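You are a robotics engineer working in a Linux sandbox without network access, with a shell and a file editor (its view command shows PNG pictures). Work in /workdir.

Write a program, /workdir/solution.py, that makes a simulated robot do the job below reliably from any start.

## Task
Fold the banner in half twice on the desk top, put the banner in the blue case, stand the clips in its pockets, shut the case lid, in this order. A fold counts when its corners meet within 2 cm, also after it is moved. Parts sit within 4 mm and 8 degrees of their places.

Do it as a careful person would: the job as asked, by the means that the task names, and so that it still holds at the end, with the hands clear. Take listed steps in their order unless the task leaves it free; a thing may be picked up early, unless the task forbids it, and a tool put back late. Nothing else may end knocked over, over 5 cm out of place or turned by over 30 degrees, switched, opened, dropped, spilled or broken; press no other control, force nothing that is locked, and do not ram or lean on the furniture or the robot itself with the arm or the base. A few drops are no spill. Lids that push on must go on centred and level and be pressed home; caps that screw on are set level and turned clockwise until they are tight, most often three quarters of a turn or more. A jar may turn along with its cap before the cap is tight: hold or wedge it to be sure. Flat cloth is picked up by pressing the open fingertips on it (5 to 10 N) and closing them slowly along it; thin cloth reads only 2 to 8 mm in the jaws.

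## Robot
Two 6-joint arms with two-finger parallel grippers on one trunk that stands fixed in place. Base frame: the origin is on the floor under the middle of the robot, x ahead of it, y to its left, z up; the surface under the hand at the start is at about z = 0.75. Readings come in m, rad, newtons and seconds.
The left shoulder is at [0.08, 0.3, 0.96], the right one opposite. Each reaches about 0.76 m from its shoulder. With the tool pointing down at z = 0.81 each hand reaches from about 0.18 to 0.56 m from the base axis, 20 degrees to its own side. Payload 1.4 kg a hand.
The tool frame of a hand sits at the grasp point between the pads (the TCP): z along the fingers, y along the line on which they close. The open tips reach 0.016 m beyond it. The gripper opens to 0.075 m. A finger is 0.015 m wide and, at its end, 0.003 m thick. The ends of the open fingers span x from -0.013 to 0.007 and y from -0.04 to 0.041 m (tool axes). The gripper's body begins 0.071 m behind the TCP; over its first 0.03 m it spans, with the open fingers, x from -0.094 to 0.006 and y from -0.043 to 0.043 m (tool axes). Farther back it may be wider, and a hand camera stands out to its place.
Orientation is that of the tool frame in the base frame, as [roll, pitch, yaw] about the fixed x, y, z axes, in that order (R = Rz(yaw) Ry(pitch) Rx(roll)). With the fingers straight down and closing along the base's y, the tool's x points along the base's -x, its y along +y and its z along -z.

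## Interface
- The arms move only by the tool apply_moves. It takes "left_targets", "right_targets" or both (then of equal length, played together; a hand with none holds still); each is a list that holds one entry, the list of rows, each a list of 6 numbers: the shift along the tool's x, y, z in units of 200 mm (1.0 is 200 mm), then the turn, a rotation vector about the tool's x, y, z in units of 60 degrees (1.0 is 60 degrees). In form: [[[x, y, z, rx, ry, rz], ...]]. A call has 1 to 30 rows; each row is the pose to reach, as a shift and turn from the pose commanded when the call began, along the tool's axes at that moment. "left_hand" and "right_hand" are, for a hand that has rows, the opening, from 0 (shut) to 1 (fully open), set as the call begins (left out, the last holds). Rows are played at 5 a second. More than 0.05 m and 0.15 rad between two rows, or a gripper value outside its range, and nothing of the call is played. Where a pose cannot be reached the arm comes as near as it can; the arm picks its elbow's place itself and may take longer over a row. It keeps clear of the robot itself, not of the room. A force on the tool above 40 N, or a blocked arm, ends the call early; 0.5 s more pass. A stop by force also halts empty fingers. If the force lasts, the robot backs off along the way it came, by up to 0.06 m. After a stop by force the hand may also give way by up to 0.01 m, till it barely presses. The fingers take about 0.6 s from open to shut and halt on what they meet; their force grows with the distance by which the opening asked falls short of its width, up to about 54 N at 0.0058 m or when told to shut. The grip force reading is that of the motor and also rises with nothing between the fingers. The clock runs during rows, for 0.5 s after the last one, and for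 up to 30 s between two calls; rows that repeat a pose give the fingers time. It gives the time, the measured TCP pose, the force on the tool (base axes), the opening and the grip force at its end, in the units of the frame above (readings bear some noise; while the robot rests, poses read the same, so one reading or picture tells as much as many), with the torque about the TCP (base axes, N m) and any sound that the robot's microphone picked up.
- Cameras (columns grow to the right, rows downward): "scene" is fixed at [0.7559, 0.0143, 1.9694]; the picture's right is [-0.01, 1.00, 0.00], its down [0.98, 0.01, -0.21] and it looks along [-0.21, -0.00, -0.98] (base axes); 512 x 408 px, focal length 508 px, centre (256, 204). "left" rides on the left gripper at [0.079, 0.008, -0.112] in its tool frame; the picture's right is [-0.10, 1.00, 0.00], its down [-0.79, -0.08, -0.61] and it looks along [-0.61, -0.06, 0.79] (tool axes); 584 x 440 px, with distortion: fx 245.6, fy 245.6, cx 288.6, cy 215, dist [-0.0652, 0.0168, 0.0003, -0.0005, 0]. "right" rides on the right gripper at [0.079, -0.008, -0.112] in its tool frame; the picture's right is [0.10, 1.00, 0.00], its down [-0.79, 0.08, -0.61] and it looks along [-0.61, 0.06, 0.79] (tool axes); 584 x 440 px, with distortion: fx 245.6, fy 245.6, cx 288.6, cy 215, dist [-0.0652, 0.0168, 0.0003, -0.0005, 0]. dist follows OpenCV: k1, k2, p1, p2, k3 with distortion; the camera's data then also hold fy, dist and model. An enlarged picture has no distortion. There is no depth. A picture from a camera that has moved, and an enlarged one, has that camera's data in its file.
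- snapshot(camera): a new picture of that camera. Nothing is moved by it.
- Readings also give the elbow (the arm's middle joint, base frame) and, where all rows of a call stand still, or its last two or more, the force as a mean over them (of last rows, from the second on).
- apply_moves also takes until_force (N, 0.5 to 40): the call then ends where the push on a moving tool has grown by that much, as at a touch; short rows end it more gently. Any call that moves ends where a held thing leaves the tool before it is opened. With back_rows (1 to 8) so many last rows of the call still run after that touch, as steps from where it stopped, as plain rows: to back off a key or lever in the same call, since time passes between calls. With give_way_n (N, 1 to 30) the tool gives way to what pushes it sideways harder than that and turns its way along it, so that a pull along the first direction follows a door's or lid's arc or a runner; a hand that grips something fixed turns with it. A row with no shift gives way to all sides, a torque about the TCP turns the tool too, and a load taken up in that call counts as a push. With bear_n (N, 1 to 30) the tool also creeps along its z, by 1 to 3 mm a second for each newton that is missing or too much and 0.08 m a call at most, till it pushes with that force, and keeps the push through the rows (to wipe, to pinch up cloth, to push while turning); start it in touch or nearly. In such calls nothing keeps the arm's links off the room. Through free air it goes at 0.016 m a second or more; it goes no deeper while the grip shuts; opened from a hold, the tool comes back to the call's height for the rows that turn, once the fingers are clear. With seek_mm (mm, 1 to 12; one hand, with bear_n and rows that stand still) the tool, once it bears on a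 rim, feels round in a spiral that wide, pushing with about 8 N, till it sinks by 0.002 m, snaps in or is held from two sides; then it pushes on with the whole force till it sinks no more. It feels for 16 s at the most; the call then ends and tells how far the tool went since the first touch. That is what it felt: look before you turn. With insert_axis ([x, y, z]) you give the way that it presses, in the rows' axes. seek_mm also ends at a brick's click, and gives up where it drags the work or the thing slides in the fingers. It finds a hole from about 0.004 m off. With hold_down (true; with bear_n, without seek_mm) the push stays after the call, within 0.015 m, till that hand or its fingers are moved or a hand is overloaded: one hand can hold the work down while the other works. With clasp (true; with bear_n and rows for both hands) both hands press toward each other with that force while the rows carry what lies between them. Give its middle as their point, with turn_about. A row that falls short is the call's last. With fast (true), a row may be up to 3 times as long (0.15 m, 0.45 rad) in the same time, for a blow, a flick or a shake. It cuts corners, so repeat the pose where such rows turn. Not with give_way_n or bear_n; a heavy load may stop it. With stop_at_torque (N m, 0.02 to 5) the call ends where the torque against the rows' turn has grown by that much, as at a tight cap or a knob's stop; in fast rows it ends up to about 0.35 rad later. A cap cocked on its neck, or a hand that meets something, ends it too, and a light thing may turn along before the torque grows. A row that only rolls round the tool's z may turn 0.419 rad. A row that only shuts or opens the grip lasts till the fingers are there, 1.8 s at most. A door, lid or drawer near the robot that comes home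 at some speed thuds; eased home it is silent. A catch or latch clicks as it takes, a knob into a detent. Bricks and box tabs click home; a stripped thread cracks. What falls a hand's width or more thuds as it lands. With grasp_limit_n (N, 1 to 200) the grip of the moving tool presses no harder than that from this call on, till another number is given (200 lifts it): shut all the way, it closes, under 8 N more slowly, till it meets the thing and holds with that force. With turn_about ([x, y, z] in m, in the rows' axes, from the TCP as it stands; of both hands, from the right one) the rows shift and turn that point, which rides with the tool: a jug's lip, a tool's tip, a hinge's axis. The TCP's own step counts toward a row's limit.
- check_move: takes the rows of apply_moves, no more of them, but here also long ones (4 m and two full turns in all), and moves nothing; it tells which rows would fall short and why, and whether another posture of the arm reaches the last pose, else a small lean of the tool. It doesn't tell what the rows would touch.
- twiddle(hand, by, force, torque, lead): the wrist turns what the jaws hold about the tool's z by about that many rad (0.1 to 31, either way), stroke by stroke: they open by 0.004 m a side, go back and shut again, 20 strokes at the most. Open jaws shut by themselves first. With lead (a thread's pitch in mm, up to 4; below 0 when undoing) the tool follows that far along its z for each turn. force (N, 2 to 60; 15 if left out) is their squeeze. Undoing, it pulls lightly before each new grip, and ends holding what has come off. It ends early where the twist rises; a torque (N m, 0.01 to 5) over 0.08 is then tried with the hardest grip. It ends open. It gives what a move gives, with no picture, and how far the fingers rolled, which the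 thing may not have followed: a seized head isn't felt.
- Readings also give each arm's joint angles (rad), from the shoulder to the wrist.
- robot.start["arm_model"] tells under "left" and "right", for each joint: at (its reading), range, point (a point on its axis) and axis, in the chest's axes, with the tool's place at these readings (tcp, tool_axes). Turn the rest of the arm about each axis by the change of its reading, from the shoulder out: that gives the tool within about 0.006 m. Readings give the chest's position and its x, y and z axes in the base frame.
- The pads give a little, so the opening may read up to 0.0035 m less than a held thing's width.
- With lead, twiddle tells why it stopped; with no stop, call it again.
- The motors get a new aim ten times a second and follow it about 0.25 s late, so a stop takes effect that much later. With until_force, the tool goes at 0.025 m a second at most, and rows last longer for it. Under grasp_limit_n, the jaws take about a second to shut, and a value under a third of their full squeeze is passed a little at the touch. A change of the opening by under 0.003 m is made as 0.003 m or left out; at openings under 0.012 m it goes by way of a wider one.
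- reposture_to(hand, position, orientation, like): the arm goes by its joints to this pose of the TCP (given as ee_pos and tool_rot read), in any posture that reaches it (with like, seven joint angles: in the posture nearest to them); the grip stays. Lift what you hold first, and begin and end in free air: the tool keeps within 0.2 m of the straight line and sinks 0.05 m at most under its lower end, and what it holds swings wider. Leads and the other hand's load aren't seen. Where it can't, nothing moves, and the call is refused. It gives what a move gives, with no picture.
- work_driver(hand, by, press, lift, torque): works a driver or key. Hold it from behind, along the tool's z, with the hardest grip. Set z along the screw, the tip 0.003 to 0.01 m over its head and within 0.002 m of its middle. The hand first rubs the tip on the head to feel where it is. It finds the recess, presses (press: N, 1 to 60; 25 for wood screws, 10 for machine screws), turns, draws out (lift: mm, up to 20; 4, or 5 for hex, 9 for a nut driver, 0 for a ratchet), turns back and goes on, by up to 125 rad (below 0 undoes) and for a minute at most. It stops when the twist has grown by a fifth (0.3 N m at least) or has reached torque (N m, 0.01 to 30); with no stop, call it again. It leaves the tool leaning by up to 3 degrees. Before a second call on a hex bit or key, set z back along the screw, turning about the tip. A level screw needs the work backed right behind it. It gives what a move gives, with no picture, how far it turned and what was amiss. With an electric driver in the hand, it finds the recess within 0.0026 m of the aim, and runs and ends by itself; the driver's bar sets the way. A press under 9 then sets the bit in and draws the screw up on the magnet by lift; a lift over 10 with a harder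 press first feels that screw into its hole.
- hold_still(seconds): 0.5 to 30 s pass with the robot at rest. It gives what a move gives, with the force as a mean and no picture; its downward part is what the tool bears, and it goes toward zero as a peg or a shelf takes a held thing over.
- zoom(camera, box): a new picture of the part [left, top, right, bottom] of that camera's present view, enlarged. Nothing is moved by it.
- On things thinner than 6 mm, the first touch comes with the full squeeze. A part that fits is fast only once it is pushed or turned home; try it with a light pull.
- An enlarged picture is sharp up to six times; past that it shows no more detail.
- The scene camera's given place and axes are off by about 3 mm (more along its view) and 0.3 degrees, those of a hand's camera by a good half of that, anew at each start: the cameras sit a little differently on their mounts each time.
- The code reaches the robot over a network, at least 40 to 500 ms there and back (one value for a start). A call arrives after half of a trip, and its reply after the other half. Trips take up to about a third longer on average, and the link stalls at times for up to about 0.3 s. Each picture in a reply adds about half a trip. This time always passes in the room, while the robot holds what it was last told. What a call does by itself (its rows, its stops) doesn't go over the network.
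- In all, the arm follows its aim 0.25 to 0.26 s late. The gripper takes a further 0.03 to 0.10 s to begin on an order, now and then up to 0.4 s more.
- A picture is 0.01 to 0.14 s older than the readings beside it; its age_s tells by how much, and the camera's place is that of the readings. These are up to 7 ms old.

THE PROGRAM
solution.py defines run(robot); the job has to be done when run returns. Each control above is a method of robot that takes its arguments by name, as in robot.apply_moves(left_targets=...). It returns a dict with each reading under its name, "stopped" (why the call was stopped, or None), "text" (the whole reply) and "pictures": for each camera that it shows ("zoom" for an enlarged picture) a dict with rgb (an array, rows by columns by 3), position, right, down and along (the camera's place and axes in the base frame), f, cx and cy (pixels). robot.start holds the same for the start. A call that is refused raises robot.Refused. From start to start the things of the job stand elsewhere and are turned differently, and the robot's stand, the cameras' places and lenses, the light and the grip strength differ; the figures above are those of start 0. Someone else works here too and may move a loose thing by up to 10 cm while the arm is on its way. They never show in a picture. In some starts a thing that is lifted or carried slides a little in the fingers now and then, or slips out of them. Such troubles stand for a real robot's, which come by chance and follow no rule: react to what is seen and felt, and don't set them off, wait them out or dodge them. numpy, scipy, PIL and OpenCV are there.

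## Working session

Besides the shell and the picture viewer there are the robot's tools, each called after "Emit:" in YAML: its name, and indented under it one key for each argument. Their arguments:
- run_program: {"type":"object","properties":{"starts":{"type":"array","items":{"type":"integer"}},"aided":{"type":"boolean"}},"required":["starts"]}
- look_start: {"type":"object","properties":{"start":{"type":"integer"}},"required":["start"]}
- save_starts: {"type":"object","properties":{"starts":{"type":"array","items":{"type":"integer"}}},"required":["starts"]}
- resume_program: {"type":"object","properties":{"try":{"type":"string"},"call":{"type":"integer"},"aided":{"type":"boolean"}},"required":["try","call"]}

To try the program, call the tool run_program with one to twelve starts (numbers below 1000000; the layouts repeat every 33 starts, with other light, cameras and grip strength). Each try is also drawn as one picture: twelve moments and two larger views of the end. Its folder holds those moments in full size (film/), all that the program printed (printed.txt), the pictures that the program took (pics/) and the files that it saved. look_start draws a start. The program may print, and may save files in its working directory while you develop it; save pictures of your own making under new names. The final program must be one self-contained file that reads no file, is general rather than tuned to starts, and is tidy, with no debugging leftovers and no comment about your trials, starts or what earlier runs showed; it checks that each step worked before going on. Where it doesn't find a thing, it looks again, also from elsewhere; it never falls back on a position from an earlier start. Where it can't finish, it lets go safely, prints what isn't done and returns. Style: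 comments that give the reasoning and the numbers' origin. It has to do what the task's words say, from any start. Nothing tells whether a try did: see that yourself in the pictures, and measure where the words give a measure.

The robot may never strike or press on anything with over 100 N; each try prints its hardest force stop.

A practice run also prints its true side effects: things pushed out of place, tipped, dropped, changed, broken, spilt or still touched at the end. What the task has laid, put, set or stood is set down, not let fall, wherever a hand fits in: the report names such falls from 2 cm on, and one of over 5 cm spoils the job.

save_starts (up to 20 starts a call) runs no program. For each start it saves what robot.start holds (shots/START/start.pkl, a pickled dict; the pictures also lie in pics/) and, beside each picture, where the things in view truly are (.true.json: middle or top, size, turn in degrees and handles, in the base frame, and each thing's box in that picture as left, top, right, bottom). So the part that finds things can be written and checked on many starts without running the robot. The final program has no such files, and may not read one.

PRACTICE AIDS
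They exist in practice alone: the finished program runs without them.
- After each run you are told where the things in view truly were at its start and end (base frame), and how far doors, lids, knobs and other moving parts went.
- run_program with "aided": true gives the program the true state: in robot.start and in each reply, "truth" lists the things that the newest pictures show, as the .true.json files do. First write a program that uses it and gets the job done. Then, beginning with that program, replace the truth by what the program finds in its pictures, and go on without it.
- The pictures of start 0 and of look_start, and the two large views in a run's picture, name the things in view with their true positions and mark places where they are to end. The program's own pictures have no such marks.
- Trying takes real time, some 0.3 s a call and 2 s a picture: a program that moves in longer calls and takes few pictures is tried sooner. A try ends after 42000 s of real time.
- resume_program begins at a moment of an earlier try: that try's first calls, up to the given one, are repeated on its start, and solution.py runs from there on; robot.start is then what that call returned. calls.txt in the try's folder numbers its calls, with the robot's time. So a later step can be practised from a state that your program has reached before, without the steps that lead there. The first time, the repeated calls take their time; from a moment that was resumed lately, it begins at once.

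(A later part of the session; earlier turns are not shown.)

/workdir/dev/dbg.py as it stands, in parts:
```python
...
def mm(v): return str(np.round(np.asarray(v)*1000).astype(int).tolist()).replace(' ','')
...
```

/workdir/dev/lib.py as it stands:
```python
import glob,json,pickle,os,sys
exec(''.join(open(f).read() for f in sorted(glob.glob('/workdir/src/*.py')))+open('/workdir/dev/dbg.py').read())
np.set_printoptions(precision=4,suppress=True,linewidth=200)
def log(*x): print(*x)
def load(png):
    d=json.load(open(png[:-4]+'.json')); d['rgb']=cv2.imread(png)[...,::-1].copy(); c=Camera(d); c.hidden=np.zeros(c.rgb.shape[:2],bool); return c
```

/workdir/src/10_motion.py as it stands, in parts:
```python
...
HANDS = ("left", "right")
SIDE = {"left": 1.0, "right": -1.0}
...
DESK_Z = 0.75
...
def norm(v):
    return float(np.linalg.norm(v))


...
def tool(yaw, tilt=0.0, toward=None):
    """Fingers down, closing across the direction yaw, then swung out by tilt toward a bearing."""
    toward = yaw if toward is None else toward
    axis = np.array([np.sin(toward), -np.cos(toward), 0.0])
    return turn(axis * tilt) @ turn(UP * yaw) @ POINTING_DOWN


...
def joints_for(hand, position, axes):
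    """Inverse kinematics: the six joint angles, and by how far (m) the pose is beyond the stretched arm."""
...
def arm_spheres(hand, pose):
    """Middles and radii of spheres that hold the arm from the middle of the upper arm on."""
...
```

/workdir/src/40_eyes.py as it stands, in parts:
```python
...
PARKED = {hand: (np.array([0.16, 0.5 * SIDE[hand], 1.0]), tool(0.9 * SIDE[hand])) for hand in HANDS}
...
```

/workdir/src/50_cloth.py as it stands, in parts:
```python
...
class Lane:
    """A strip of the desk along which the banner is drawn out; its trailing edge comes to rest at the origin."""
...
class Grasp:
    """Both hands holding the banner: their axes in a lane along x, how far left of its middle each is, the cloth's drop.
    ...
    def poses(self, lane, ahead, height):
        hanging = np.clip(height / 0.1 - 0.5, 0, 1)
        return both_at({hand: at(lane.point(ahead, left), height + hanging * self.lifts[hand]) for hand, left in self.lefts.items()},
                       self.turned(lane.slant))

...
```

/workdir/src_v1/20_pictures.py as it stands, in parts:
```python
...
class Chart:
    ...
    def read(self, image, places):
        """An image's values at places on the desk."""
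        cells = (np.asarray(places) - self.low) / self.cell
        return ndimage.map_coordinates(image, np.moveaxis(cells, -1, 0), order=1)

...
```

View /workdir/v/a.png

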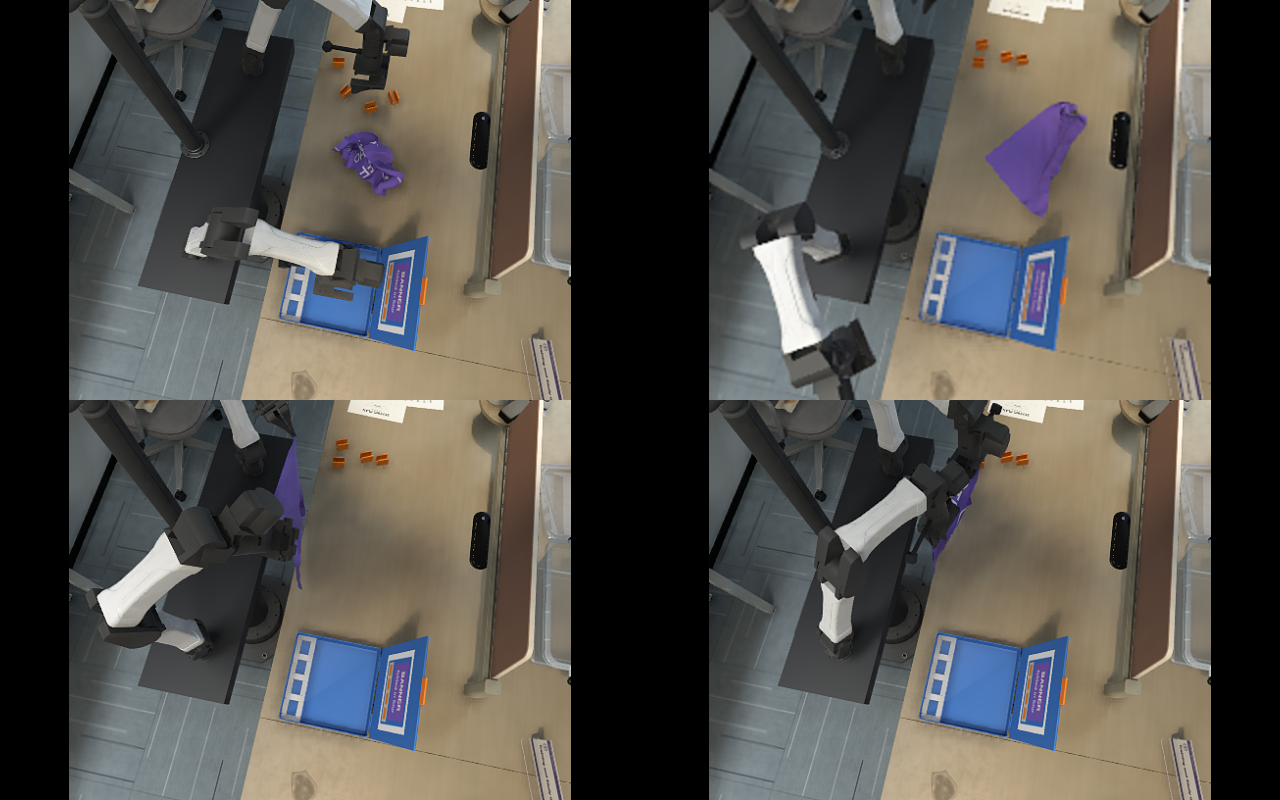

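```bash
cd /workdir && for R in runs/02[0-4]_*; do n=$(grep -c "was blocked" $R/log.txt 2>/dev/null); f=$(grep -c "force on the tool passed" $R/log.txt 2>/dev/null); [ "$n$f" != "00" ] && echo $R blocked $n force $f; done; grep -h "TEXT" runs/024_start3/log.txt | cut -c1-300 | head; grep -B3 -A1 "was blocked" runs/024_start{0,1,2,4,5,6,10,13,22,24}/log.txt | cut -c1-170 | head -50
```

```text
runs/020_start0 blocked 0 force 6
runs/020_start13 blocked 0 force 2
runs/020_start2 blocked 0 force 1
runs/020_start6 blocked 0 force 1
runs/021_start0 blocked 0 force 1
runs/021_start1 blocked 4 force 0
runs/021_start16 blocked 0 force 1
runs/024_start10 blocked 0 force 1
runs/024_start16 blocked 1 force 10
runs/024_start24 blocked 0 force 1
runs/024_start3 blocked 7 force 0
[253.4|1566] TEXT 184 left hand out of reach, approached as far as the arm can: row 3 (row 3: the arm can't take that pose from this posture; short by 0.003 m and 0.0 rad)
```

```bash
cd /workdir && cat > /tmp/t1.py <<'P'
exec(open('/workdir/dev/lib.py').read())
def low(hand,pose):
    m,r=arm_spheres(hand,pose); h=m[:,2]-r-DESK_Z; h[[12,13]]=1
    return round(h.min(),3),int(h.argmin())
for name,o,s,span,far in (('16',[.415,-.110],.45,.349,.26),('16b',[.328,-.02],0,.246,.30),('10',[.423,.139],.3,.35,.26),('3',[.356,.142],-.15,.351,.26)):
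    lane=Lane(o,s)
    for yaw in (-.3,0,.3):
        g=Grasp({h:tool(yaw-0.4*SIDE[h]) for h in HANDS},{h:SIDE[h]*span/2 for h in HANDS},.26)
        P=g.poses(lane,far,0.012)
        print(name,yaw,[(h[0],mm(P[h][0]),round(float(np.arccos(-P[h][1][2,2])),2),low(h,P[h]),joints_for(h,*P[h])[0].round(2).tolist()) for h in HANDS])
P
python3 /tmp/t1.py
```

```text
16 -0.3 [('l', '[570,161,778]', 0.2, (np.float64(0.039), 10), [-0.26, 1.27, 0.61, 1.07, -0.0, -0.01]), ('r', '[714,-156,773]', 0.8, (np.float64(0.023), 15), [0.24, 1.35, 0.64, 0.35, -0.02, -0.32])]
16 0 [('l', '[570,161,778]', 0.2, (np.float64(0.037), 10), [-0.24, 1.25, 0.65, 1.04, -0.01, -0.29]), ('r', '[714,-156,774]', 0.76, (np.float64(0.02), 10), [0.26, 1.4, 0.54, 0.44, -0.03, -0.6])]
16 0.3 [('l', '[571,161,778]', 0.16, (np.float64(0.035), 10), [-0.22, 1.3, 0.54, 1.14, -0.01, -0.57]), ('r', '[715,-156,774]', 0.72, (np.float64(0.014), 10), [0.28, 1.43, 0.48, 0.51, -0.04, -0.89])]
16b -0.3 [('l', '[622,105,776]', 0.44, (np.float64(0.034), 11), [-0.36, 1.34, 0.51, 0.85, 0.01, 0.34]), ('r', '[622,-145,777]', 0.4, (np.float64(0.038), 11), [0.26, 1.34, 0.49, 0.91, 0.01, 0.16])]
16b 0 [('l', '[622,105,776]', 0.44, (np.float64(0.039), 11), [-0.34, 1.38, 0.42, 0.9, 0.0, 0.06]), ('r', '[622,-145,777]', 0.4, (np.float64(0.038), 10), [0.28, 1.34, 0.49, 0.91, -0.0, -0.12])]
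16b 0.3 [('l', '[622,105,776]', 0.44, (np.float64(0.036), 10), [-0.32, 1.36, 0.46, 0.88, -0.01, -0.22]), ('r', '[622,-145,777]', 0.4, (np.float64(0.034), 10), [0.3, 1.3, 0.57, 0.87, -0.01, -0.4])]
10 -0.3 [('l', '[615,382,777]', 0.32, (np.float64(0.033), 11), [0.11, 1.25, 0.67, 0.9, 0.01, 0.51]), ('r', '[710,42,768]', 1.2, (np.float64(-0.04), 15), [0.48, 1.55, 0.55, -0.15, 0.01, 0.08])]
10 0 [('l', '[615,382,777]', 0.32, (np.float64(0.037), 11), [0.13, 1.29, 0.58, 0.95, 0.01, 0.23]), ('r', '[710,42,768]', 1.16, (np.float64(-0.033), 15), [0.5, 1.6, 0.41, -0.03, -0.01, -0.21])]
10 0.3 [('l', '[615,382,777]', 0.32, (np.float64(0.039), 10), [0.15, 1.3, 0.55, 0.97, -0.0, -0.05]), ('r', '[710,42,768]', 1.16, (np.float64(-0.025), 15), [0.52, 1.58, 0.46, -0.06, -0.03, -0.5])]
3 -0.3 [('l', '[634,277,777]', 0.32, (np.float64(0.03), 11), [-0.1, 1.33, 0.51, 0.98, 0.02, 0.76]), ('r', '[582,-73,777]', 0.36, (np.float64(0.034), 11), [0.38, 1.25, 0.67, 0.86, 0.01, 0.43])]
3 0 [('l', '[634,277,777]', 0.36, (np.float64(0.033), 11), [-0.08, 1.29, 0.59, 0.9, 0.01, 0.47]), ('r', '[582,-73,777]', 0.36, (np.float64(0.038), 11), [0.4, 1.28, 0.6, 0.9, 0.0, 0.15])]
3 0.3 [('l', '[634,277,777]', 0.36, (np.float64(0.037), 11), [-0.06, 1.34, 0.48, 0.96, 0.01, 0.19]), ('r', '[582,-73,777]', 0.36, (np.float64(0.038), 10), [0.42, 1.28, 0.6, 0.9, -0.0, -0.13])]
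```

```bash
cd /workdir && python3 dev/ps.py 024_start3,021_start1 2 800 2; grep -B2 -A2 "was blocked" runs/021_start1/log.txt | cut -c1-220 | head -30; cat > /tmp/t1.py <<'P'
exec(open('/workdir/dev/lib.py').read())
for h in HANDS:
    print(joints_for(h,*PARKED[h])[0]); m,r=arm_spheres(h,PARKED[h]); print(m[[0,4,5,6,15,16]])
P
python3 /tmp/t1.py
```

```text
2
[21.5|75] checkpoint cal 18
[21.5|75] gaps [575, 607, 620, 610, 575, 460, 351, 236, 116, 19, 26, 21, 12] trunk [146, 100] room [np.float64(-0.2), np.float64(-0.15)]
[21.5|87] STOP apply_moves stopped in row 15 (left hand): the arm was blocked (arm near the other arm); the commanded pose is now the mea
[21.5|87] TEXT 19 right hand out of reach, approached as far as the arm can: row 14 (row 14: the arm would meet the other arm; short by 0.023 m and 0.035 rad) left joints allow a turn about the tool's z of: [2.269, -1.92
[25.0|87] at l [0.533 0.367 0.797] err [0 0 0] [0 0 0] F [-1.4, -0.2, 0.4] gap 0.04 stopped in row 15 (left hand): the arm was blocked (arm near the other arm); the commanded
[25.0|87] at r [0.423 0.18  0.863] err [0 0 0] [0 0 0] F [8.7, 7.7, -0.6] gap 0.04 stopped in row 15 (left hand): the arm was blocked (arm near the other arm); the commanded
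[25.0|87] FULL time: 25.0
left_ee_pos: [0.5283, 0.3706, 0.7953]
--
chest axes: [[1.0, 0.0, -0.0001], [0.0, 1.0, 0.0001], [0.0001, -0.0001, 1.0]]
stops so far: 1
stopped in row 15 (left hand): the arm was blocked (arm near the other arm); the commanded pose is now the measured one
[25.0|97] TEXT 20 left joints allow a turn about the tool's z of: [1.92, -2.443] right joints allow a turn about the tool's z of: [2.443, -1.92] stops so far: 1
[28.6|97] parked l [0.163 0.497 0.999] err [ 3 -3 -1] [0 1 0] F [0.8, 2.0, 1.9] gap 0.04 
[ 1.0734 -0.0198  1.7654  1.3961  0.      0.1734]
[[0.067  0.313  1.2239]
 [0.1872 0.5342 1.2404]
 [0.2134 0.5826 1.1664]
 [0.1874 0.5345 1.166 ]
 [0.1109 0.4381 1.112 ]
 [0.068  0.3147 1.124 ]]
[-1.0734 -0.0198  1.7654  1.3961  0.     -0.1734]
[[ 0.067  -0.313   1.2239]
 [ 0.1872 -0.5342  1.2404]
 [ 0.2134 -0.5826  1.1664]
 [ 0.1874 -0.5345  1.166 ]
 [ 0.1109 -0.4381  1.112 ]
 [ 0.068  -0.3147  1.124 ]]
```

View /workdir/v/a.png

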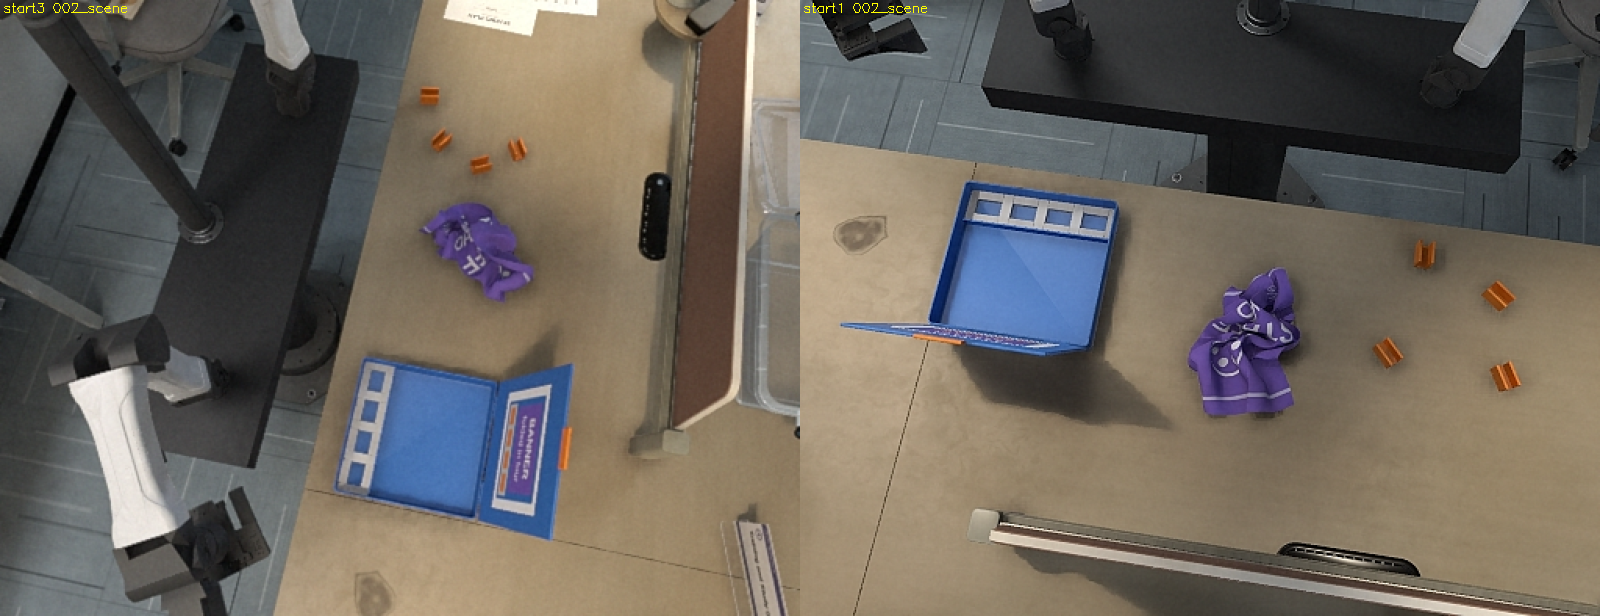

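```bash
cd /workdir && ls src_v1; grep -n "class Pinch" -A48 src_v1/50*.py | head -120; grep -n "def pinch(" -A42 src_v1/5*.py | head -70
```

```text
10_motion.py
20_pictures.py
25_fitting.py
27_models.py
30_bannerview.py
35_clipview.py
40_eyes.py
45_calibration.py
48_crew.py
50_cloth.py
55_spread.py
60_fold.py
65_stow.py
70_clips.py
80_lid.py
11:class Pinch:
12-    """A way for a hand to pinch the cloth at a tip of its outline.
13-
14-    One fingertip stands on the cloth, the other on the desk just outside it. The hand follows inward as they close,
15-    so the first stays where it is and the second pushes all layers up between them.
16-    """
17-
18-    def __init__(self, hand, tip, yaw, tilt, opening, stack):
19-        self.hand, self.tip, self.yaw, self.tilt, self.opening, self.stack = hand, tip, yaw, tilt, opening, stack
20-        closing = across(heading(yaw))
21-        self.closing = closing if closing @ tip.inward >= 0 else -closing
22-        askew = np.arccos(min(self.closing @ tip.inward, 1))
23-        # Closing askew, the fingers stand farther in so that the inner one is still on the cloth.
24-        self.inset = (opening / 2 - 0.006 + 0.011 * askew * (tip.angle > NARROW)) * tip.inward
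25-        self.sweep = self.closing * opening / 2 * min(1.0, np.sqrt(2) * np.cos(askew))
26-        self.cost, self.anchor = 0.0, None
27-
28-    def pose(self, rise, shift=(0, 0), shut=0.0):
29-        """The pose with the fingertips this far above the desk, once the fingers have shut by that share."""
30-        # The inner fingertip stands higher by the stack, so that the outer one stays on the desk under all layers.
31-        lean = self.stack / max(self.opening * (1 - shut), 0.02)
32-        axes = turn(np.append(-across(self.closing), 0) * lean) @ tool(self.yaw, self.tilt)
33-        return at(self.tip.place + self.inset + shift + shut * self.sweep, rise) - TIP * axes[:, 2], axes
34-
35-
36-class Lane:
37-    """A strip of the desk along which the banner is drawn out; its trailing edge comes to rest at the origin."""
38-
39-    def __init__(self, origin, slant):
40-        self.origin, self.slant = np.array(origin), slant
41-        self.ahead, self.left = heading(slant), across(heading(slant))
42-
43-    def point(self, ahead, left=0.0):
44-        return self.origin + ahead * self.ahead + left * self.left
45-
46-
47-class Grasp:
48-    """Both hands holding the banner side by side: their axes when the pair faces ahead, their span, the cloth's drop."""
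49-
50-    def __init__(self, axes, span, drop):
51-        self.axes, self.span, self.drop = axes, span, drop
52-
53-    def poses(self, lane, ahead, height):
54-        return {hand: fingertips_at(hand, at(lane.point(ahead, SIDE[hand] * self.span / 2), height),
55-                                    yawed(lane.slant) @ self.axes[hand]) for hand in HANDS}
56-
57-    def stations(self, far):
58-        """Ahead and height from the hang on: the lower edge grazes the desk, so it trails instead of tucking under."""
59-        return [(-HANG_BACK, self.drop + 0.03), (-0.015, self.drop - 0.02), (0.125, self.drop - 0.1),
src_v1/50_cloth.py:111:    def pinch(self, pinches, flat=False):
src_v1/50_cloth.py-112-        """Make these pinches; one that comes up empty is made once more, larger. Returns whether all hold.
src_v1/50_cloth.py-113-
src_v1/50_cloth.py-114-        On flat cloth the hand's own camera finds the corner anew, and each pinch notes where on the cloth it holds.
src_v1/50_cloth.py-115-        """
src_v1/50_cloth.py-116-        arms, open_hands = self.arms, list(pinches)
src_v1/50_cloth.py-117-        self.travel({p.hand: p.pose(0.04) for p in pinches}, {p.hand: p.opening for p in pinches}, 0.12, wait=1)
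src_v1/50_cloth.py-118-        for _ in range(2):
src_v1/50_cloth.py-119-            for p in open_hands if flat else ():
src_v1/50_cloth.py-120-                corner = self.eyes.corner(p.hand, p.tip, 0.025, p.stack)
src_v1/50_cloth.py-121-                if corner is None:
src_v1/50_cloth.py-122-                    return False
src_v1/50_cloth.py-123-                p.tip = corner
src_v1/50_cloth.py-124-            self._press_and_close(open_hands)
src_v1/50_cloth.py-125-            open_hands = [p for p in open_hands if not self.holds(p.hand)]
src_v1/50_cloth.py-126-            if not open_hands:
src_v1/50_cloth.py-127-                return True
src_v1/50_cloth.py-128-            for p in open_hands:
src_v1/50_cloth.py-129-                vars(p).update(vars(Pinch(p.hand, p.tip, p.yaw, p.tilt, p.opening + 0.015, p.stack)))
src_v1/50_cloth.py-130-                p.inset = p.inset + (0 if flat else 0.008) * p.tip.inward
src_v1/50_cloth.py-131-            arms.follow({p.hand: [p.pose(0.04)] for p in open_hands}, 0.1, {p.hand: p.opening for p in open_hands}, wait=2)
src_v1/50_cloth.py-132-        return False
src_v1/50_cloth.py-133-
src_v1/50_cloth.py-134-    def _press_and_close(self, pinches):
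src_v1/50_cloth.py-135-        arms = self.arms
src_v1/50_cloth.py-136-        arms.follow({p.hand: [p.pose(0.012)] for p in pinches}, 0.1, wait=1)
src_v1/50_cloth.py-137-        # Going on the same way, the joints keep the same lag, so what is off here can be taken out on the way down.
src_v1/50_cloth.py-138-        shifts = {p.hand: (p.pose(0.012)[0] - arms.pose(p.hand)[0])[:2] for p in pinches}
src_v1/50_cloth.py-139-        arms.follow({p.hand: [p.pose(-PINCH_DEPTH, shifts[p.hand])] for p in pinches}, 0.07)
src_v1/50_cloth.py-140-        for p in pinches:
src_v1/50_cloth.py-141-            p.anchor = fingertips(arms.pose(p.hand))[:2] + p.sweep
src_v1/50_cloth.py-142-        dbg_pinch(self, pinches, 'press')
src_v1/50_cloth.py-143-        steps = max(2, round(max(p.opening for p in pinches) / 0.02))
src_v1/50_cloth.py-144-        for share in np.arange(1, steps + 1) / steps:
src_v1/50_cloth.py-145-            arms.play({p.hand: [p.pose(-PINCH_DEPTH, shifts[p.hand], share)] for p in pinches},
src_v1/50_cloth.py-146-                      {p.hand: p.opening * (1 - share) for p in pinches}, grasp_limit_n=30)
src_v1/50_cloth.py-147-        dbg_pinch(self, pinches, 'shut')
src_v1/50_cloth.py-148-        arms.follow({p.hand: [p.pose(0.025, shut=1)] for p in pinches}, 0.12)
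src_v1/50_cloth.py-149-        dbg_pinch(self, pinches, 'up')
src_v1/50_cloth.py-150-
src_v1/50_cloth.py-151-    def let_go(self):
src_v1/50_cloth.py-152-        """Set down what the hands hold, in the middle of the free desk if it hangs from them, and draw them back."""
src_v1/50_cloth.py-153-        arms = self.arms
```

```bash
cd /workdir && for R in runs/020_* runs/024_*; do echo "== $R: $(grep -hE "ROUND|taut|single|checkpoint flat|checkpoint edge| edge \[" $R/log.txt | sed -E 's/^\[[^]]*\] +//; s/ROUND diagonal.*/D/; s/ROUND edge.*/E/; s/taut ([0-9]+).*/t\1/; s/single corners-left .*/s/; s/checkpoint flat.*/FLAT/; s/edge .*off (-?[0-9]+) bends ([0-9]+).*/(\1,\2)/' | tr '\n' ' ' | cut -c1-200)"; done
```

```text
== runs/020_start0: D s t491 E t222 (-12,4) E D s t481 E t280 (-18,4) 
== runs/020_start1: D s t485 E D s t437 E D s t525 
== runs/020_start10: D s t331 D s t456 E t248 (-16,3) 
== runs/020_start13: D s D s t430 E t539 
== runs/020_start16: D s t462 E t527 
== runs/020_start2: D s t482 E t242 (-10,4) E D s t437 E D 
== runs/020_start22: D s t434 E t176 D D D 
== runs/020_start24: D s t468 E t149 (-23,13) E t237 D 
== runs/020_start3: D D D s t457 E D s t510 
== runs/020_start4: D s t406 E t215 (-9,5) E t269 E t271 (-7,5) E t267 E t266 
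== runs/020_start5: D s t398 D s t375 E D D D s 
== runs/020_start6: D s t480 E t213 (-12,4) E t247 E t254 E t254 E t247 
== runs/024_start0: D s t417 E E E D D D s 
== runs/024_start1: D D s t368 E t262 (10,19) E E t214 D s D s 
== runs/024_start10: D s t458 E t204 (-14,6) E t241 (-20,8) FLAT 
== runs/024_start13: D s D s t374 E t176 D s D s t325 D s t334 (26,9) D 
== runs/024_start16: D s t349 D s t350 D s t344 E t246 E E t338 D 
== runs/024_start2: D s t340 D s D s D D D s D s 
== runs/024_start22: D s t338 D s t442 D s D s t335 (37,7) D s t416 E t213 
== runs/024_start24: D s t290 D s D s t390 E E E D s t319 
== runs/024_start3: D D s t351 E E t232 (-17,3) FLAT D D s D s t278 D D 
== runs/024_start4: D D D s D s t414 E t188 (-18,5) FLAT D s t340 E E E D s 
== runs/024_start5: D s t374 E t272 D s t363 E t357 E E t227 D s 
== runs/024_start6: D s t342 D s t418 E E E D s D s 
```

```bash
cd /workdir && for R in runs/020_*; do echo "== $R"; grep -hE "ROUND|taut|single|pinch|shaken" $R/log.txt | awk -F'[][|]' '$2<=215' | sed -E 's/^\[([0-9]+)[^]]*\] +//; s/ROUND diagonal.*/\nD/; s/ROUND edge.*/\nE/; s/taut ([0-9]+).*/t\1/; s/single corners-left (.*)/s\1/; s/shaken corners-left (.*)/h\1/; s/pinch (.) .*ang ([0-9]+) .*askew ([0-9]+).*gap (.*)/\1(a\2 k\3 g\4)/; s/g0\.00/g/' | tr '\n' '~' | sed 's/~~/\n/g; s/~/ /g'; echo; done | cut -c1-200 | grep -v '^ *$' | head -75
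```

```text
== runs/020_start0
 D l(a66 k0 g18) s[[0,0,2],[0,1,-23],[-4,-7,-44],[-1,2,-34]] r(a86 k20 g0.0) r(a86 k20 g18) t491 h[[1,-1,1],[1,-17,-20],[-1,-50,-1],[2,-30,-23]]
E l(a46 k90 g18) r(a99 k0 g0.0) r(a99 k0 g15) t222 h[[-1,1,1],[0,-21,-7],[0,-28,-39],[-1,0,-38]]
E 
== runs/020_start1
 D l(a89 k0 g16) s[[-1,0,1],[0,3,-23],[-1,-3,-47],[0,3,-36]] r(a88 k30 g18) t485 h[[1,0,1],[1,-15,-20],[5,-47,-1],[9,-32,-18]]
E l(a41 k80 g0.0) r(a99 k0 g02) l(a41 k80 g0.0) r(a99 k0 g14)
D l(a48 k80 g02) l(a48 k80 g26) s[[0,-1,1],[6,2,-23],[2,-3,-47],[1,1,-37]] r(a84 k0 g18) t437 h[[1,0,0],[-1,-8,-20],[0,-42,-1],[7,-27,-20]]
E l(a38 k80 g16) r(a93 k0 g0.0) r(a93 k0 g0.0)
D 
== runs/020_start10
 D l(a73 k0 g18) s[[0,1,-41],[5,2,-29],[6,-5,-4],[4,-4,-28]] r(a125 k0 g14) t331 h[[3,-35,-18],[-7,-12,-21],[4,4,-6],[2,-20,-18]]
D l(a88 k0 g15) s[[8,-9,-25],[3,-1,1],[4,-3,-34],[-5,-4,-45]] r(a87 k0 g22) t456 h[[3,-15,-24],[2,1,-2],[13,-32,-16],[11,-45,0]] 
== runs/020_start13
 D l(a33 k90 g75) s[[-2,1,-1],[3,0,-6],[1,0,-28],[4,0,-24]]
D l(a83 k0 g24) s[[-1,-6,-46],[1,-7,-39],[0,-1,1],[-5,-8,-19]] r(a122 k0 g17) t430 h[[-1,-43,-2],[0,-29,-26],[1,1,0],[-4,-10,-16]]
E l(a96 k0 g0.0112) r(a61 k30 g2) t539 
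== runs/020_start16
 D l(a46 k80 g18) s[[1,0,-1],[-1,0,-24],[-2,-10,-43],[6,0,-32]] r(a70 k0 g09) t462 h[[0,0,0],[1,-12,-23],[2,-47,-7],[6,-30,-18]]
E l(a75 k0 g0.0) r(a100 k0 g0.0) l(a75 k0 g15) r(a100 k0 g06) t527 
== runs/020_start2
 D l(a27 k90 g13) s[[-2,-2,0],[-4,-4,-25],[5,-9,-44],[-6,-6,-33]] r(a50 k0 g16) t482 h[[0,1,-2],[8,-15,-21],[8,-46,1],[8,-28,-22]]
E l(a100 k0 g13) r(a133 k0 g19) t242 h[[-1,1,1],[-1,-26,-2],[1,-27,-40],[0,1,-38]]
E l(a100 k0 g0.0) r(a89 k50 g16) l(a100 k0 g03)
D l(a96 k0 g16) s[[-4,-11,-47],[-4,1,-36],[0,-2,3],[-9,0,-24]]               {p.hand: p.opening * (1 - share) for p in pinches}, grasp_limit_n=30) 
== runs/020_start22
 D l(a59 k0 g0.0116) s[[-1,1,0],[7,-6,-26],[-2,3,-50],[2,5,-40]] r(a84 k0 g23) t434 h[[-1,-1,0],[6,-25,-3],[-1,-41,-4],[5,-36,-10]]
E l(a119 k0 g17) r(a110 k10 g26) t176 h[[1,11,-16],[7,-1,-13],[0,-16,-2],[7,-19,-12]]
D l(a37 k90 g0.0) l(a37 k90 g03)
D l(a36 k90 g0.0) l(a36 k90 g0.0)
D               {p.hand: p.opening * (1 - share) for p in pinches}, grasp_limit_n=30) 
== runs/020_start24
 D l(a80 k0 g04) l(a80 k0 g07) s[[-1,-1,1],[-5,0,-24],[2,2,-47],[-5,-6,-37]] r(a86 k10 g17) t468 h[[0,0,0],[6,-15,-20],[10,-46,0],[5,-31,-22]]
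E l(a97 k0 g0.0) r(a90 k20 g16) l(a97 k0 g17) t149 h[[-1,1,-39],[0,-17,-40],[-1,-14,-1],[-1,-1,0]]
E l(a93 k0 g16) r(a90 k0 g22) t237 h[[0,0,0],[2,-22,-1],[20,-28,-22],[23,-8,-22]]
D               {p.hand: p.opening * (1 - share) for p in pinches}, grasp_limit_n=30) 
== runs/020_start3
 D l(a63 k0 g0.0) l(a63 k0 g0.0)
D l(a101 k0 g0.0) l(a101 k0 g0.0)
D l(a48 k90 g0.0) l(a48 k90 g0.012) s[[1,-1,-4],[-1,-2,-23],[3,-4,-40],[-2,-1,-29]] r(a51 k0 g15) 
== runs/020_start4
 D l(a19 k90 g89) s[[-1,2,-2],[-1,0,-13],[-2,-11,-35],[0,2,-25]] r(a146 k0 g22) t406 h[[-2,1,0],[0,-12,-21],[-4,-39,1],[5,-27,-15]]
E l(a95 k0 g0.0111) r(a98 k10 g16) t215 h[[1,1,-5],[0,-23,-1],[1,-24,-41],[2,3,-40]]
E l(a100 k0 g16) r(a92 k0 g0.0) r(a92 k0 g16) t269 h[[4,-2,-41],[4,-29,-38],[0,-29,1],[1,-1,-1]]
E l(a90 k0 g0.0) r(a132 k0 g0.0) l(a90 k0 g16) r(a132 k0 g19) 
== runs/020_start5
 D l(a33 k80 g17) s[[-1,1,-2],[0,-3,-8],[-2,-5,-33],[-3,4,-23]] r(a129 k0 g2) t398 h[[-2,0,1],[3,-5,-11],[-2,-39,-3],[6,-27,-16]]
D l(a94 k0 g17) s[[4,-2,0],[5,-3,-22],[2,-3,-44],[2,-11,-33]] r(a128 k0 g0.0102) t375 h[[4,0,-3],[3,-4,-23],[-1,-42,-17],[5,-33,-8]]
E l(a74 k0 g0.0) r(a130 k0 g0.0) l(a74 k0 g0.0) r(a130 k0 g07)               {p.hand: p.opening * (1 - share) for p in pinches}, grasp_limit_n=30) 
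== runs/020_start6
 D l(a76 k0 g17) s[[2,-2,-3],[-2,0,-27],[-4,-7,-46],[9,-2,-35]] r(a89 k0 g17) t480 h[[1,1,-3],[6,-14,-23],[3,-46,-1],[5,-31,-19]]
E l(a121 k0 g0.0) r(a132 k0 g18) l(a121 k0 g19) t213 h[[1,-1,-1],[-1,-23,-3],[-1,-22,-39],[1,5,-35]]
E l(a103 k0 g0.0) r(a96 k0 g0.0) l(a103 k0 g22) r(a96 k0 g17) t247 h[[7,7,-34],[5,-19,-39],[1,-26,-1],[1,-1,-1]] 
```

```bash
cd /workdir && for R in runs/024_*; do echo "== $R"; grep -hE "ROUND|taut|single|pinch|shaken|left the tool" $R/log.txt | sed -E 's/^\[([0-9]+)[^]]*\] +//; s/ROUND diagonal.*/\nD/; s/ROUND edge.*/\nE/; s/STOP.*/!/; s/taut ([0-9]+).*/t\1/; s/single corners-left (.*)/s\1/; s/shaken corners-left (.*)/h\1/; s/pinch (.) .*ang ([0-9]+) .*askew ([0-9]+).*gap (.*)/\1(a\2 k\3 g\4)/; s/g0\.00/g/' | tr '\n' '~' | sed 's/~~/\n/g; s/~/ /g'; echo; done | python3 -c "
import sys,re,ast,numpy as np
for l in sys.stdin:
    l=l.strip()
    if not l or '!' in l: continue
    def f(m):
        a=np.array(ast.literal_eval(m[2])); 
        return m[1]+'('+','.join(str(int(x)) for x in sorted(np.linalg.norm(a,axis=1)))+')'
    print(re.sub(r'([sh])(\[\[.*?\]\])',f,l)[:150])
"
```

```text
== runs/024_start0
D l(a52 k0 g29) s(2,13,34,41) r(a92 k0 g18) t417 h(2,15,34,40)
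== runs/024_start1
D l(a78 k0 g34) s(1,8,34,35) r(a86 k11 g18) t368 h(1,11,35,36)
E l(a42 k90 g35) r(a178 k0 g19) t262 h(1,16,27,39)
E l(a148 k0 g26) r(a102 k0 g19) t214 h(6,17,22,28)
== runs/024_start10
D l(a83 k0 g0.013) s(1,26,38,48) r(a88 k0 g2) t458 h(2,26,38,45)
E l(a38 k90 g41) r(a94 k23 g08) r(a94 k23 g22) t204 h(4,19,29,39)
E l(a104 k0 g21) r(a106 k0 g15) t241 h(2,25,34,43) l(a90 k45 g21) r(a90 k45 g14)
== runs/024_start13
D l(a31 k90 g95) s(3,5,23,27)
D l(a59 k0 g24) s(2,3,23,28) r(a158 k69 g48) t374 h(3,24,32,35)
E l(a92 k0 g2) r(a80 k11 g48) t176 h(1,16,33,36)
D l(a55 k0 g27) s(2,23,36,45) r(a87 k23 g37) t325 h(3,21,31,32)
D l(a49 k90 g27) s(3,21,34,42) r(a88 k57 g0.0105) t334 h(3,18,28,39)
D l(a32 k90 g27)
== runs/024_start16
D l(a42 k90 g21) s(2,10,27,34) r(a83 k23 g21) t349 h(2,13,33,37)
D l(a93 k0 g27) s(7,11,34,36) r(a169 k0 g24) t350 h(7,10,34,38)
D l(a97 k0 g21) s(2,18,34,41) r(a71 k0 g24) t344 h(2,24,34,35)
E l(a82 k0 g21) r(a179 k0 g84) t246 h(3,18,29,35)
E l(a171 k11 g21) r(a116 k0 g21) t338 h(2,4,33,36)
== runs/024_start2
D l(a31 k90 g16) s(2,12,26,35) r(a79 k0 g22) t340 h(2,11,29,34)
D l(a73 k0 g32) s(3,17,33,43)
D l(a17 k90 g22) s(4,14,21,23)
== runs/024_start22
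D l(a58 k0 g33) s(1,5,34,36) r(a53 k0 g26) t338 h(1,5,32,34)
D l(a81 k11 g2) s(1,26,36,46) r(a91 k0 g2) t442 h(2,24,36,42)
D l(a62 k0 g23) s(1,24,33,43) r(a115 k11 g2) t335 h(1,25,34,36)
D l(a41 k79 g2) s(4,26,33,44) r(a99 k0 g17) t416 h(5,26,32,41)
E l(a103 k0 g17) r(a79 k11 g2) t213 h(1,19,40,45)
== runs/024_start24
D l(a81 k0 g38) s(3,11,21,37) r(a74 k0 g37) t290 h(3,11,25,29)
D l(a91 k0 g23) s(5,14,37,41) r(a88 k0 g22) t390 h(5,15,36,38)
E
D l(a92 k0 g34) s(4,12,34,38) r(a109 k23 g25) t319 h(3,13,31,34)
== runs/024_start3
D l(a59 k0 g08) l(a59 k0 g0.0)
D l(a99 k0 g3) s(0,7,34,36) r(a91 k0 g18) t351 h(0,7,32,33)
E l(a109 k0 g2) r(a104 k0 g18) t232 h(1,26,40,45) l(a180 k90 g2) r(a180 k90 g2)
D l(a88 k0 g22)
D l(a81 k0 g4) s(3,3,20,21) r(a117 k80 g0.0) r(a117 k80 g0.0)
D l(a63 k34 g35) s(3,21,21,30) r(a97 k34 g3) t278 h(5,22,26,27)
D
== runs/024_start4
D l(a12 k90 g41) s(4,7,21,21)
D l(a81 k0 g24) s(6,17,34,37) r(a71 k0 g0.0122) t414 h(5,14,34,41)
D l(a95 k0 g19) s(1,25,34,44) r(a129 k0 g3) t340 h(1,25,34,39)
D l(a103 k0 g22) s(3,22,28,39)
== runs/024_start5
D l(a32 k90 g31) s(3,7,25,28) r(a116 k0 g2) t374 h(3,8,31,37)
E l(a101 k0 g34) r(a100 k0 g2) t272 h(6,8,27,33)
D l(a64 k0 g27) s(2,10,27,37) r(a128 k0 g24) t363 h(2,22,33,39)
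E l(a93 k0 g2) r(a106 k0 g2) t357 h(3,16,35,43)
E l(a89 k0 g17) r(a83 k0 g24) t227 h(0,24,38,40)
D l(a87 k0 g24) s(0,21,33,42)
== runs/024_start6
D l(a74 k0 g32) s(1,15,33,39) r(a92 k0 g0.011) t342 h(2,13,35,35)
D l(a87 k0 g0.0113) s(3,17,37,44) r(a91 k0 g19) t418 h(3,18,35,41)
```

```bash
cd /workdir && for R in runs/020_* runs/024_*; do grep -B1 -h " edge \[" $R/log.txt | sed -E 's/^\[([0-9]+)[^]]*\] +/\1 /' | grep -v '^--' | tr '\n' ' ' | sed "s/^/${R:5} /; s/\(missing [^ ]* \)/\1\n/g" ; echo; done | grep edge | cut -c1-260
```

```text
020_start0 206 ban  [[514,104,20],[493,-132,1],[273,-188,1],[286,101,1]] 0.74 29 [238,227,289,229] 206 edge [286,103] [271,-185] off -12 bends 4 missing [6,3] 
354 ban  [[276,168,10],[320,-107,1],[522,-87,7],[513,201,10]] 0.74 18 [279,203,288,239] 354 edge [274,167] [322,-110] off -18 bends 4 missing [3,5] 
020_start10 254 ban  [[594,-87,22],[577,176,2],[368,194,1],[345,-96,1]] 0.69 29 [264,210,291,250] 254 edge [360,191] [340,-92] off -16 bends 3 missing [2,0] 
020_start2 154 ban  [[543,152,19],[483,-89,15],[221,-130,1],[231,157,1]] 0.7 28 [248,266,287,313] 154 edge [237,157] [227,-133] off -10 bends 4 missing [5,4] 
020_start24 180 ban  [[266,334,20],[265,63,8],[471,74,6],[502,244,36]] 0.59 42 [271,206,175,253] 180 edge [251,334] [257,57] off -23 bends 13 missing [8,2] 
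020_start4 151 ban  [[628,133,16],[603,-119,13],[306,-149,1],[315,142,1]] 0.73 36 [253,299,291,313] 151 edge [312,142] [304,-148] off -9 bends 5 missing [6,4] 
232 ban  [[586,135,20],[582,-143,1],[385,-202,8],[342,83,2]] 0.75 21 [279,206,288,250] 232 edge [341,83] [382,-207] off -7 bends 5 missing [3,7] 
020_start6 169 ban  [[564,136,3],[537,-110,4],[292,-95,1],[337,187,2]] 0.62 30 [247,245,286,233] 169 edge [333,195] [289,-90] off -12 bends 4 missing [5,4] 
024_start1 161 ban  [[643,256,35],[575,171,1],[416,-63,1],[600,-71,3]] 0.49 42 [114,283,184,331] 161 edge [520,226] [412,-64] off 10 bends 19 missing [16,6] 
024_start10 251 ban  [[446,-61,10],[451,221,6],[625,234,11],[603,17,1]] 0.59 44 [282,175,218,176] 251 edge [438,221] [428,-64] off -14 bends 6 missing [7,8] 
295 ban  [[619,17,11],[641,272,1],[435,355,1],[345,90,1]] 0.74 37 [256,222,280,284] 295 edge [406,360] [332,89] off -20 bends 8 missing [7,5] 
024_start13 384 ban  [[479,95,1],[557,178,2],[649,486,7],[455,381,1]] 0.5 44 [114,321,221,287] 384 edge [414,416] [477,96] off 26 bends 9 missing [2,2] 
024_start22 315 ban  [[654,41,1],[567,58,11],[645,427,9],[425,303,7]] 0.58 47 [89,377,253,348] 315 edge [422,301] [589,8] off 37 bends 7 missing [3,15] 
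024_start3 200 ban  [[259,194,6],[282,-84,1],[674,-75,6],[645,188,16]] 0.94 16 [279,392,265,386] 200 edge [261,190] [280,-92] off -17 bends 3 missing [3,4] 
024_start4 243 ban  [[605,170,1],[650,-36,6],[336,-38,5],[357,244,1]] 0.78 28 [211,314,283,259] 243 edge [353,246] [335,-36] off -18 bends 5 missing [5,3] 
```

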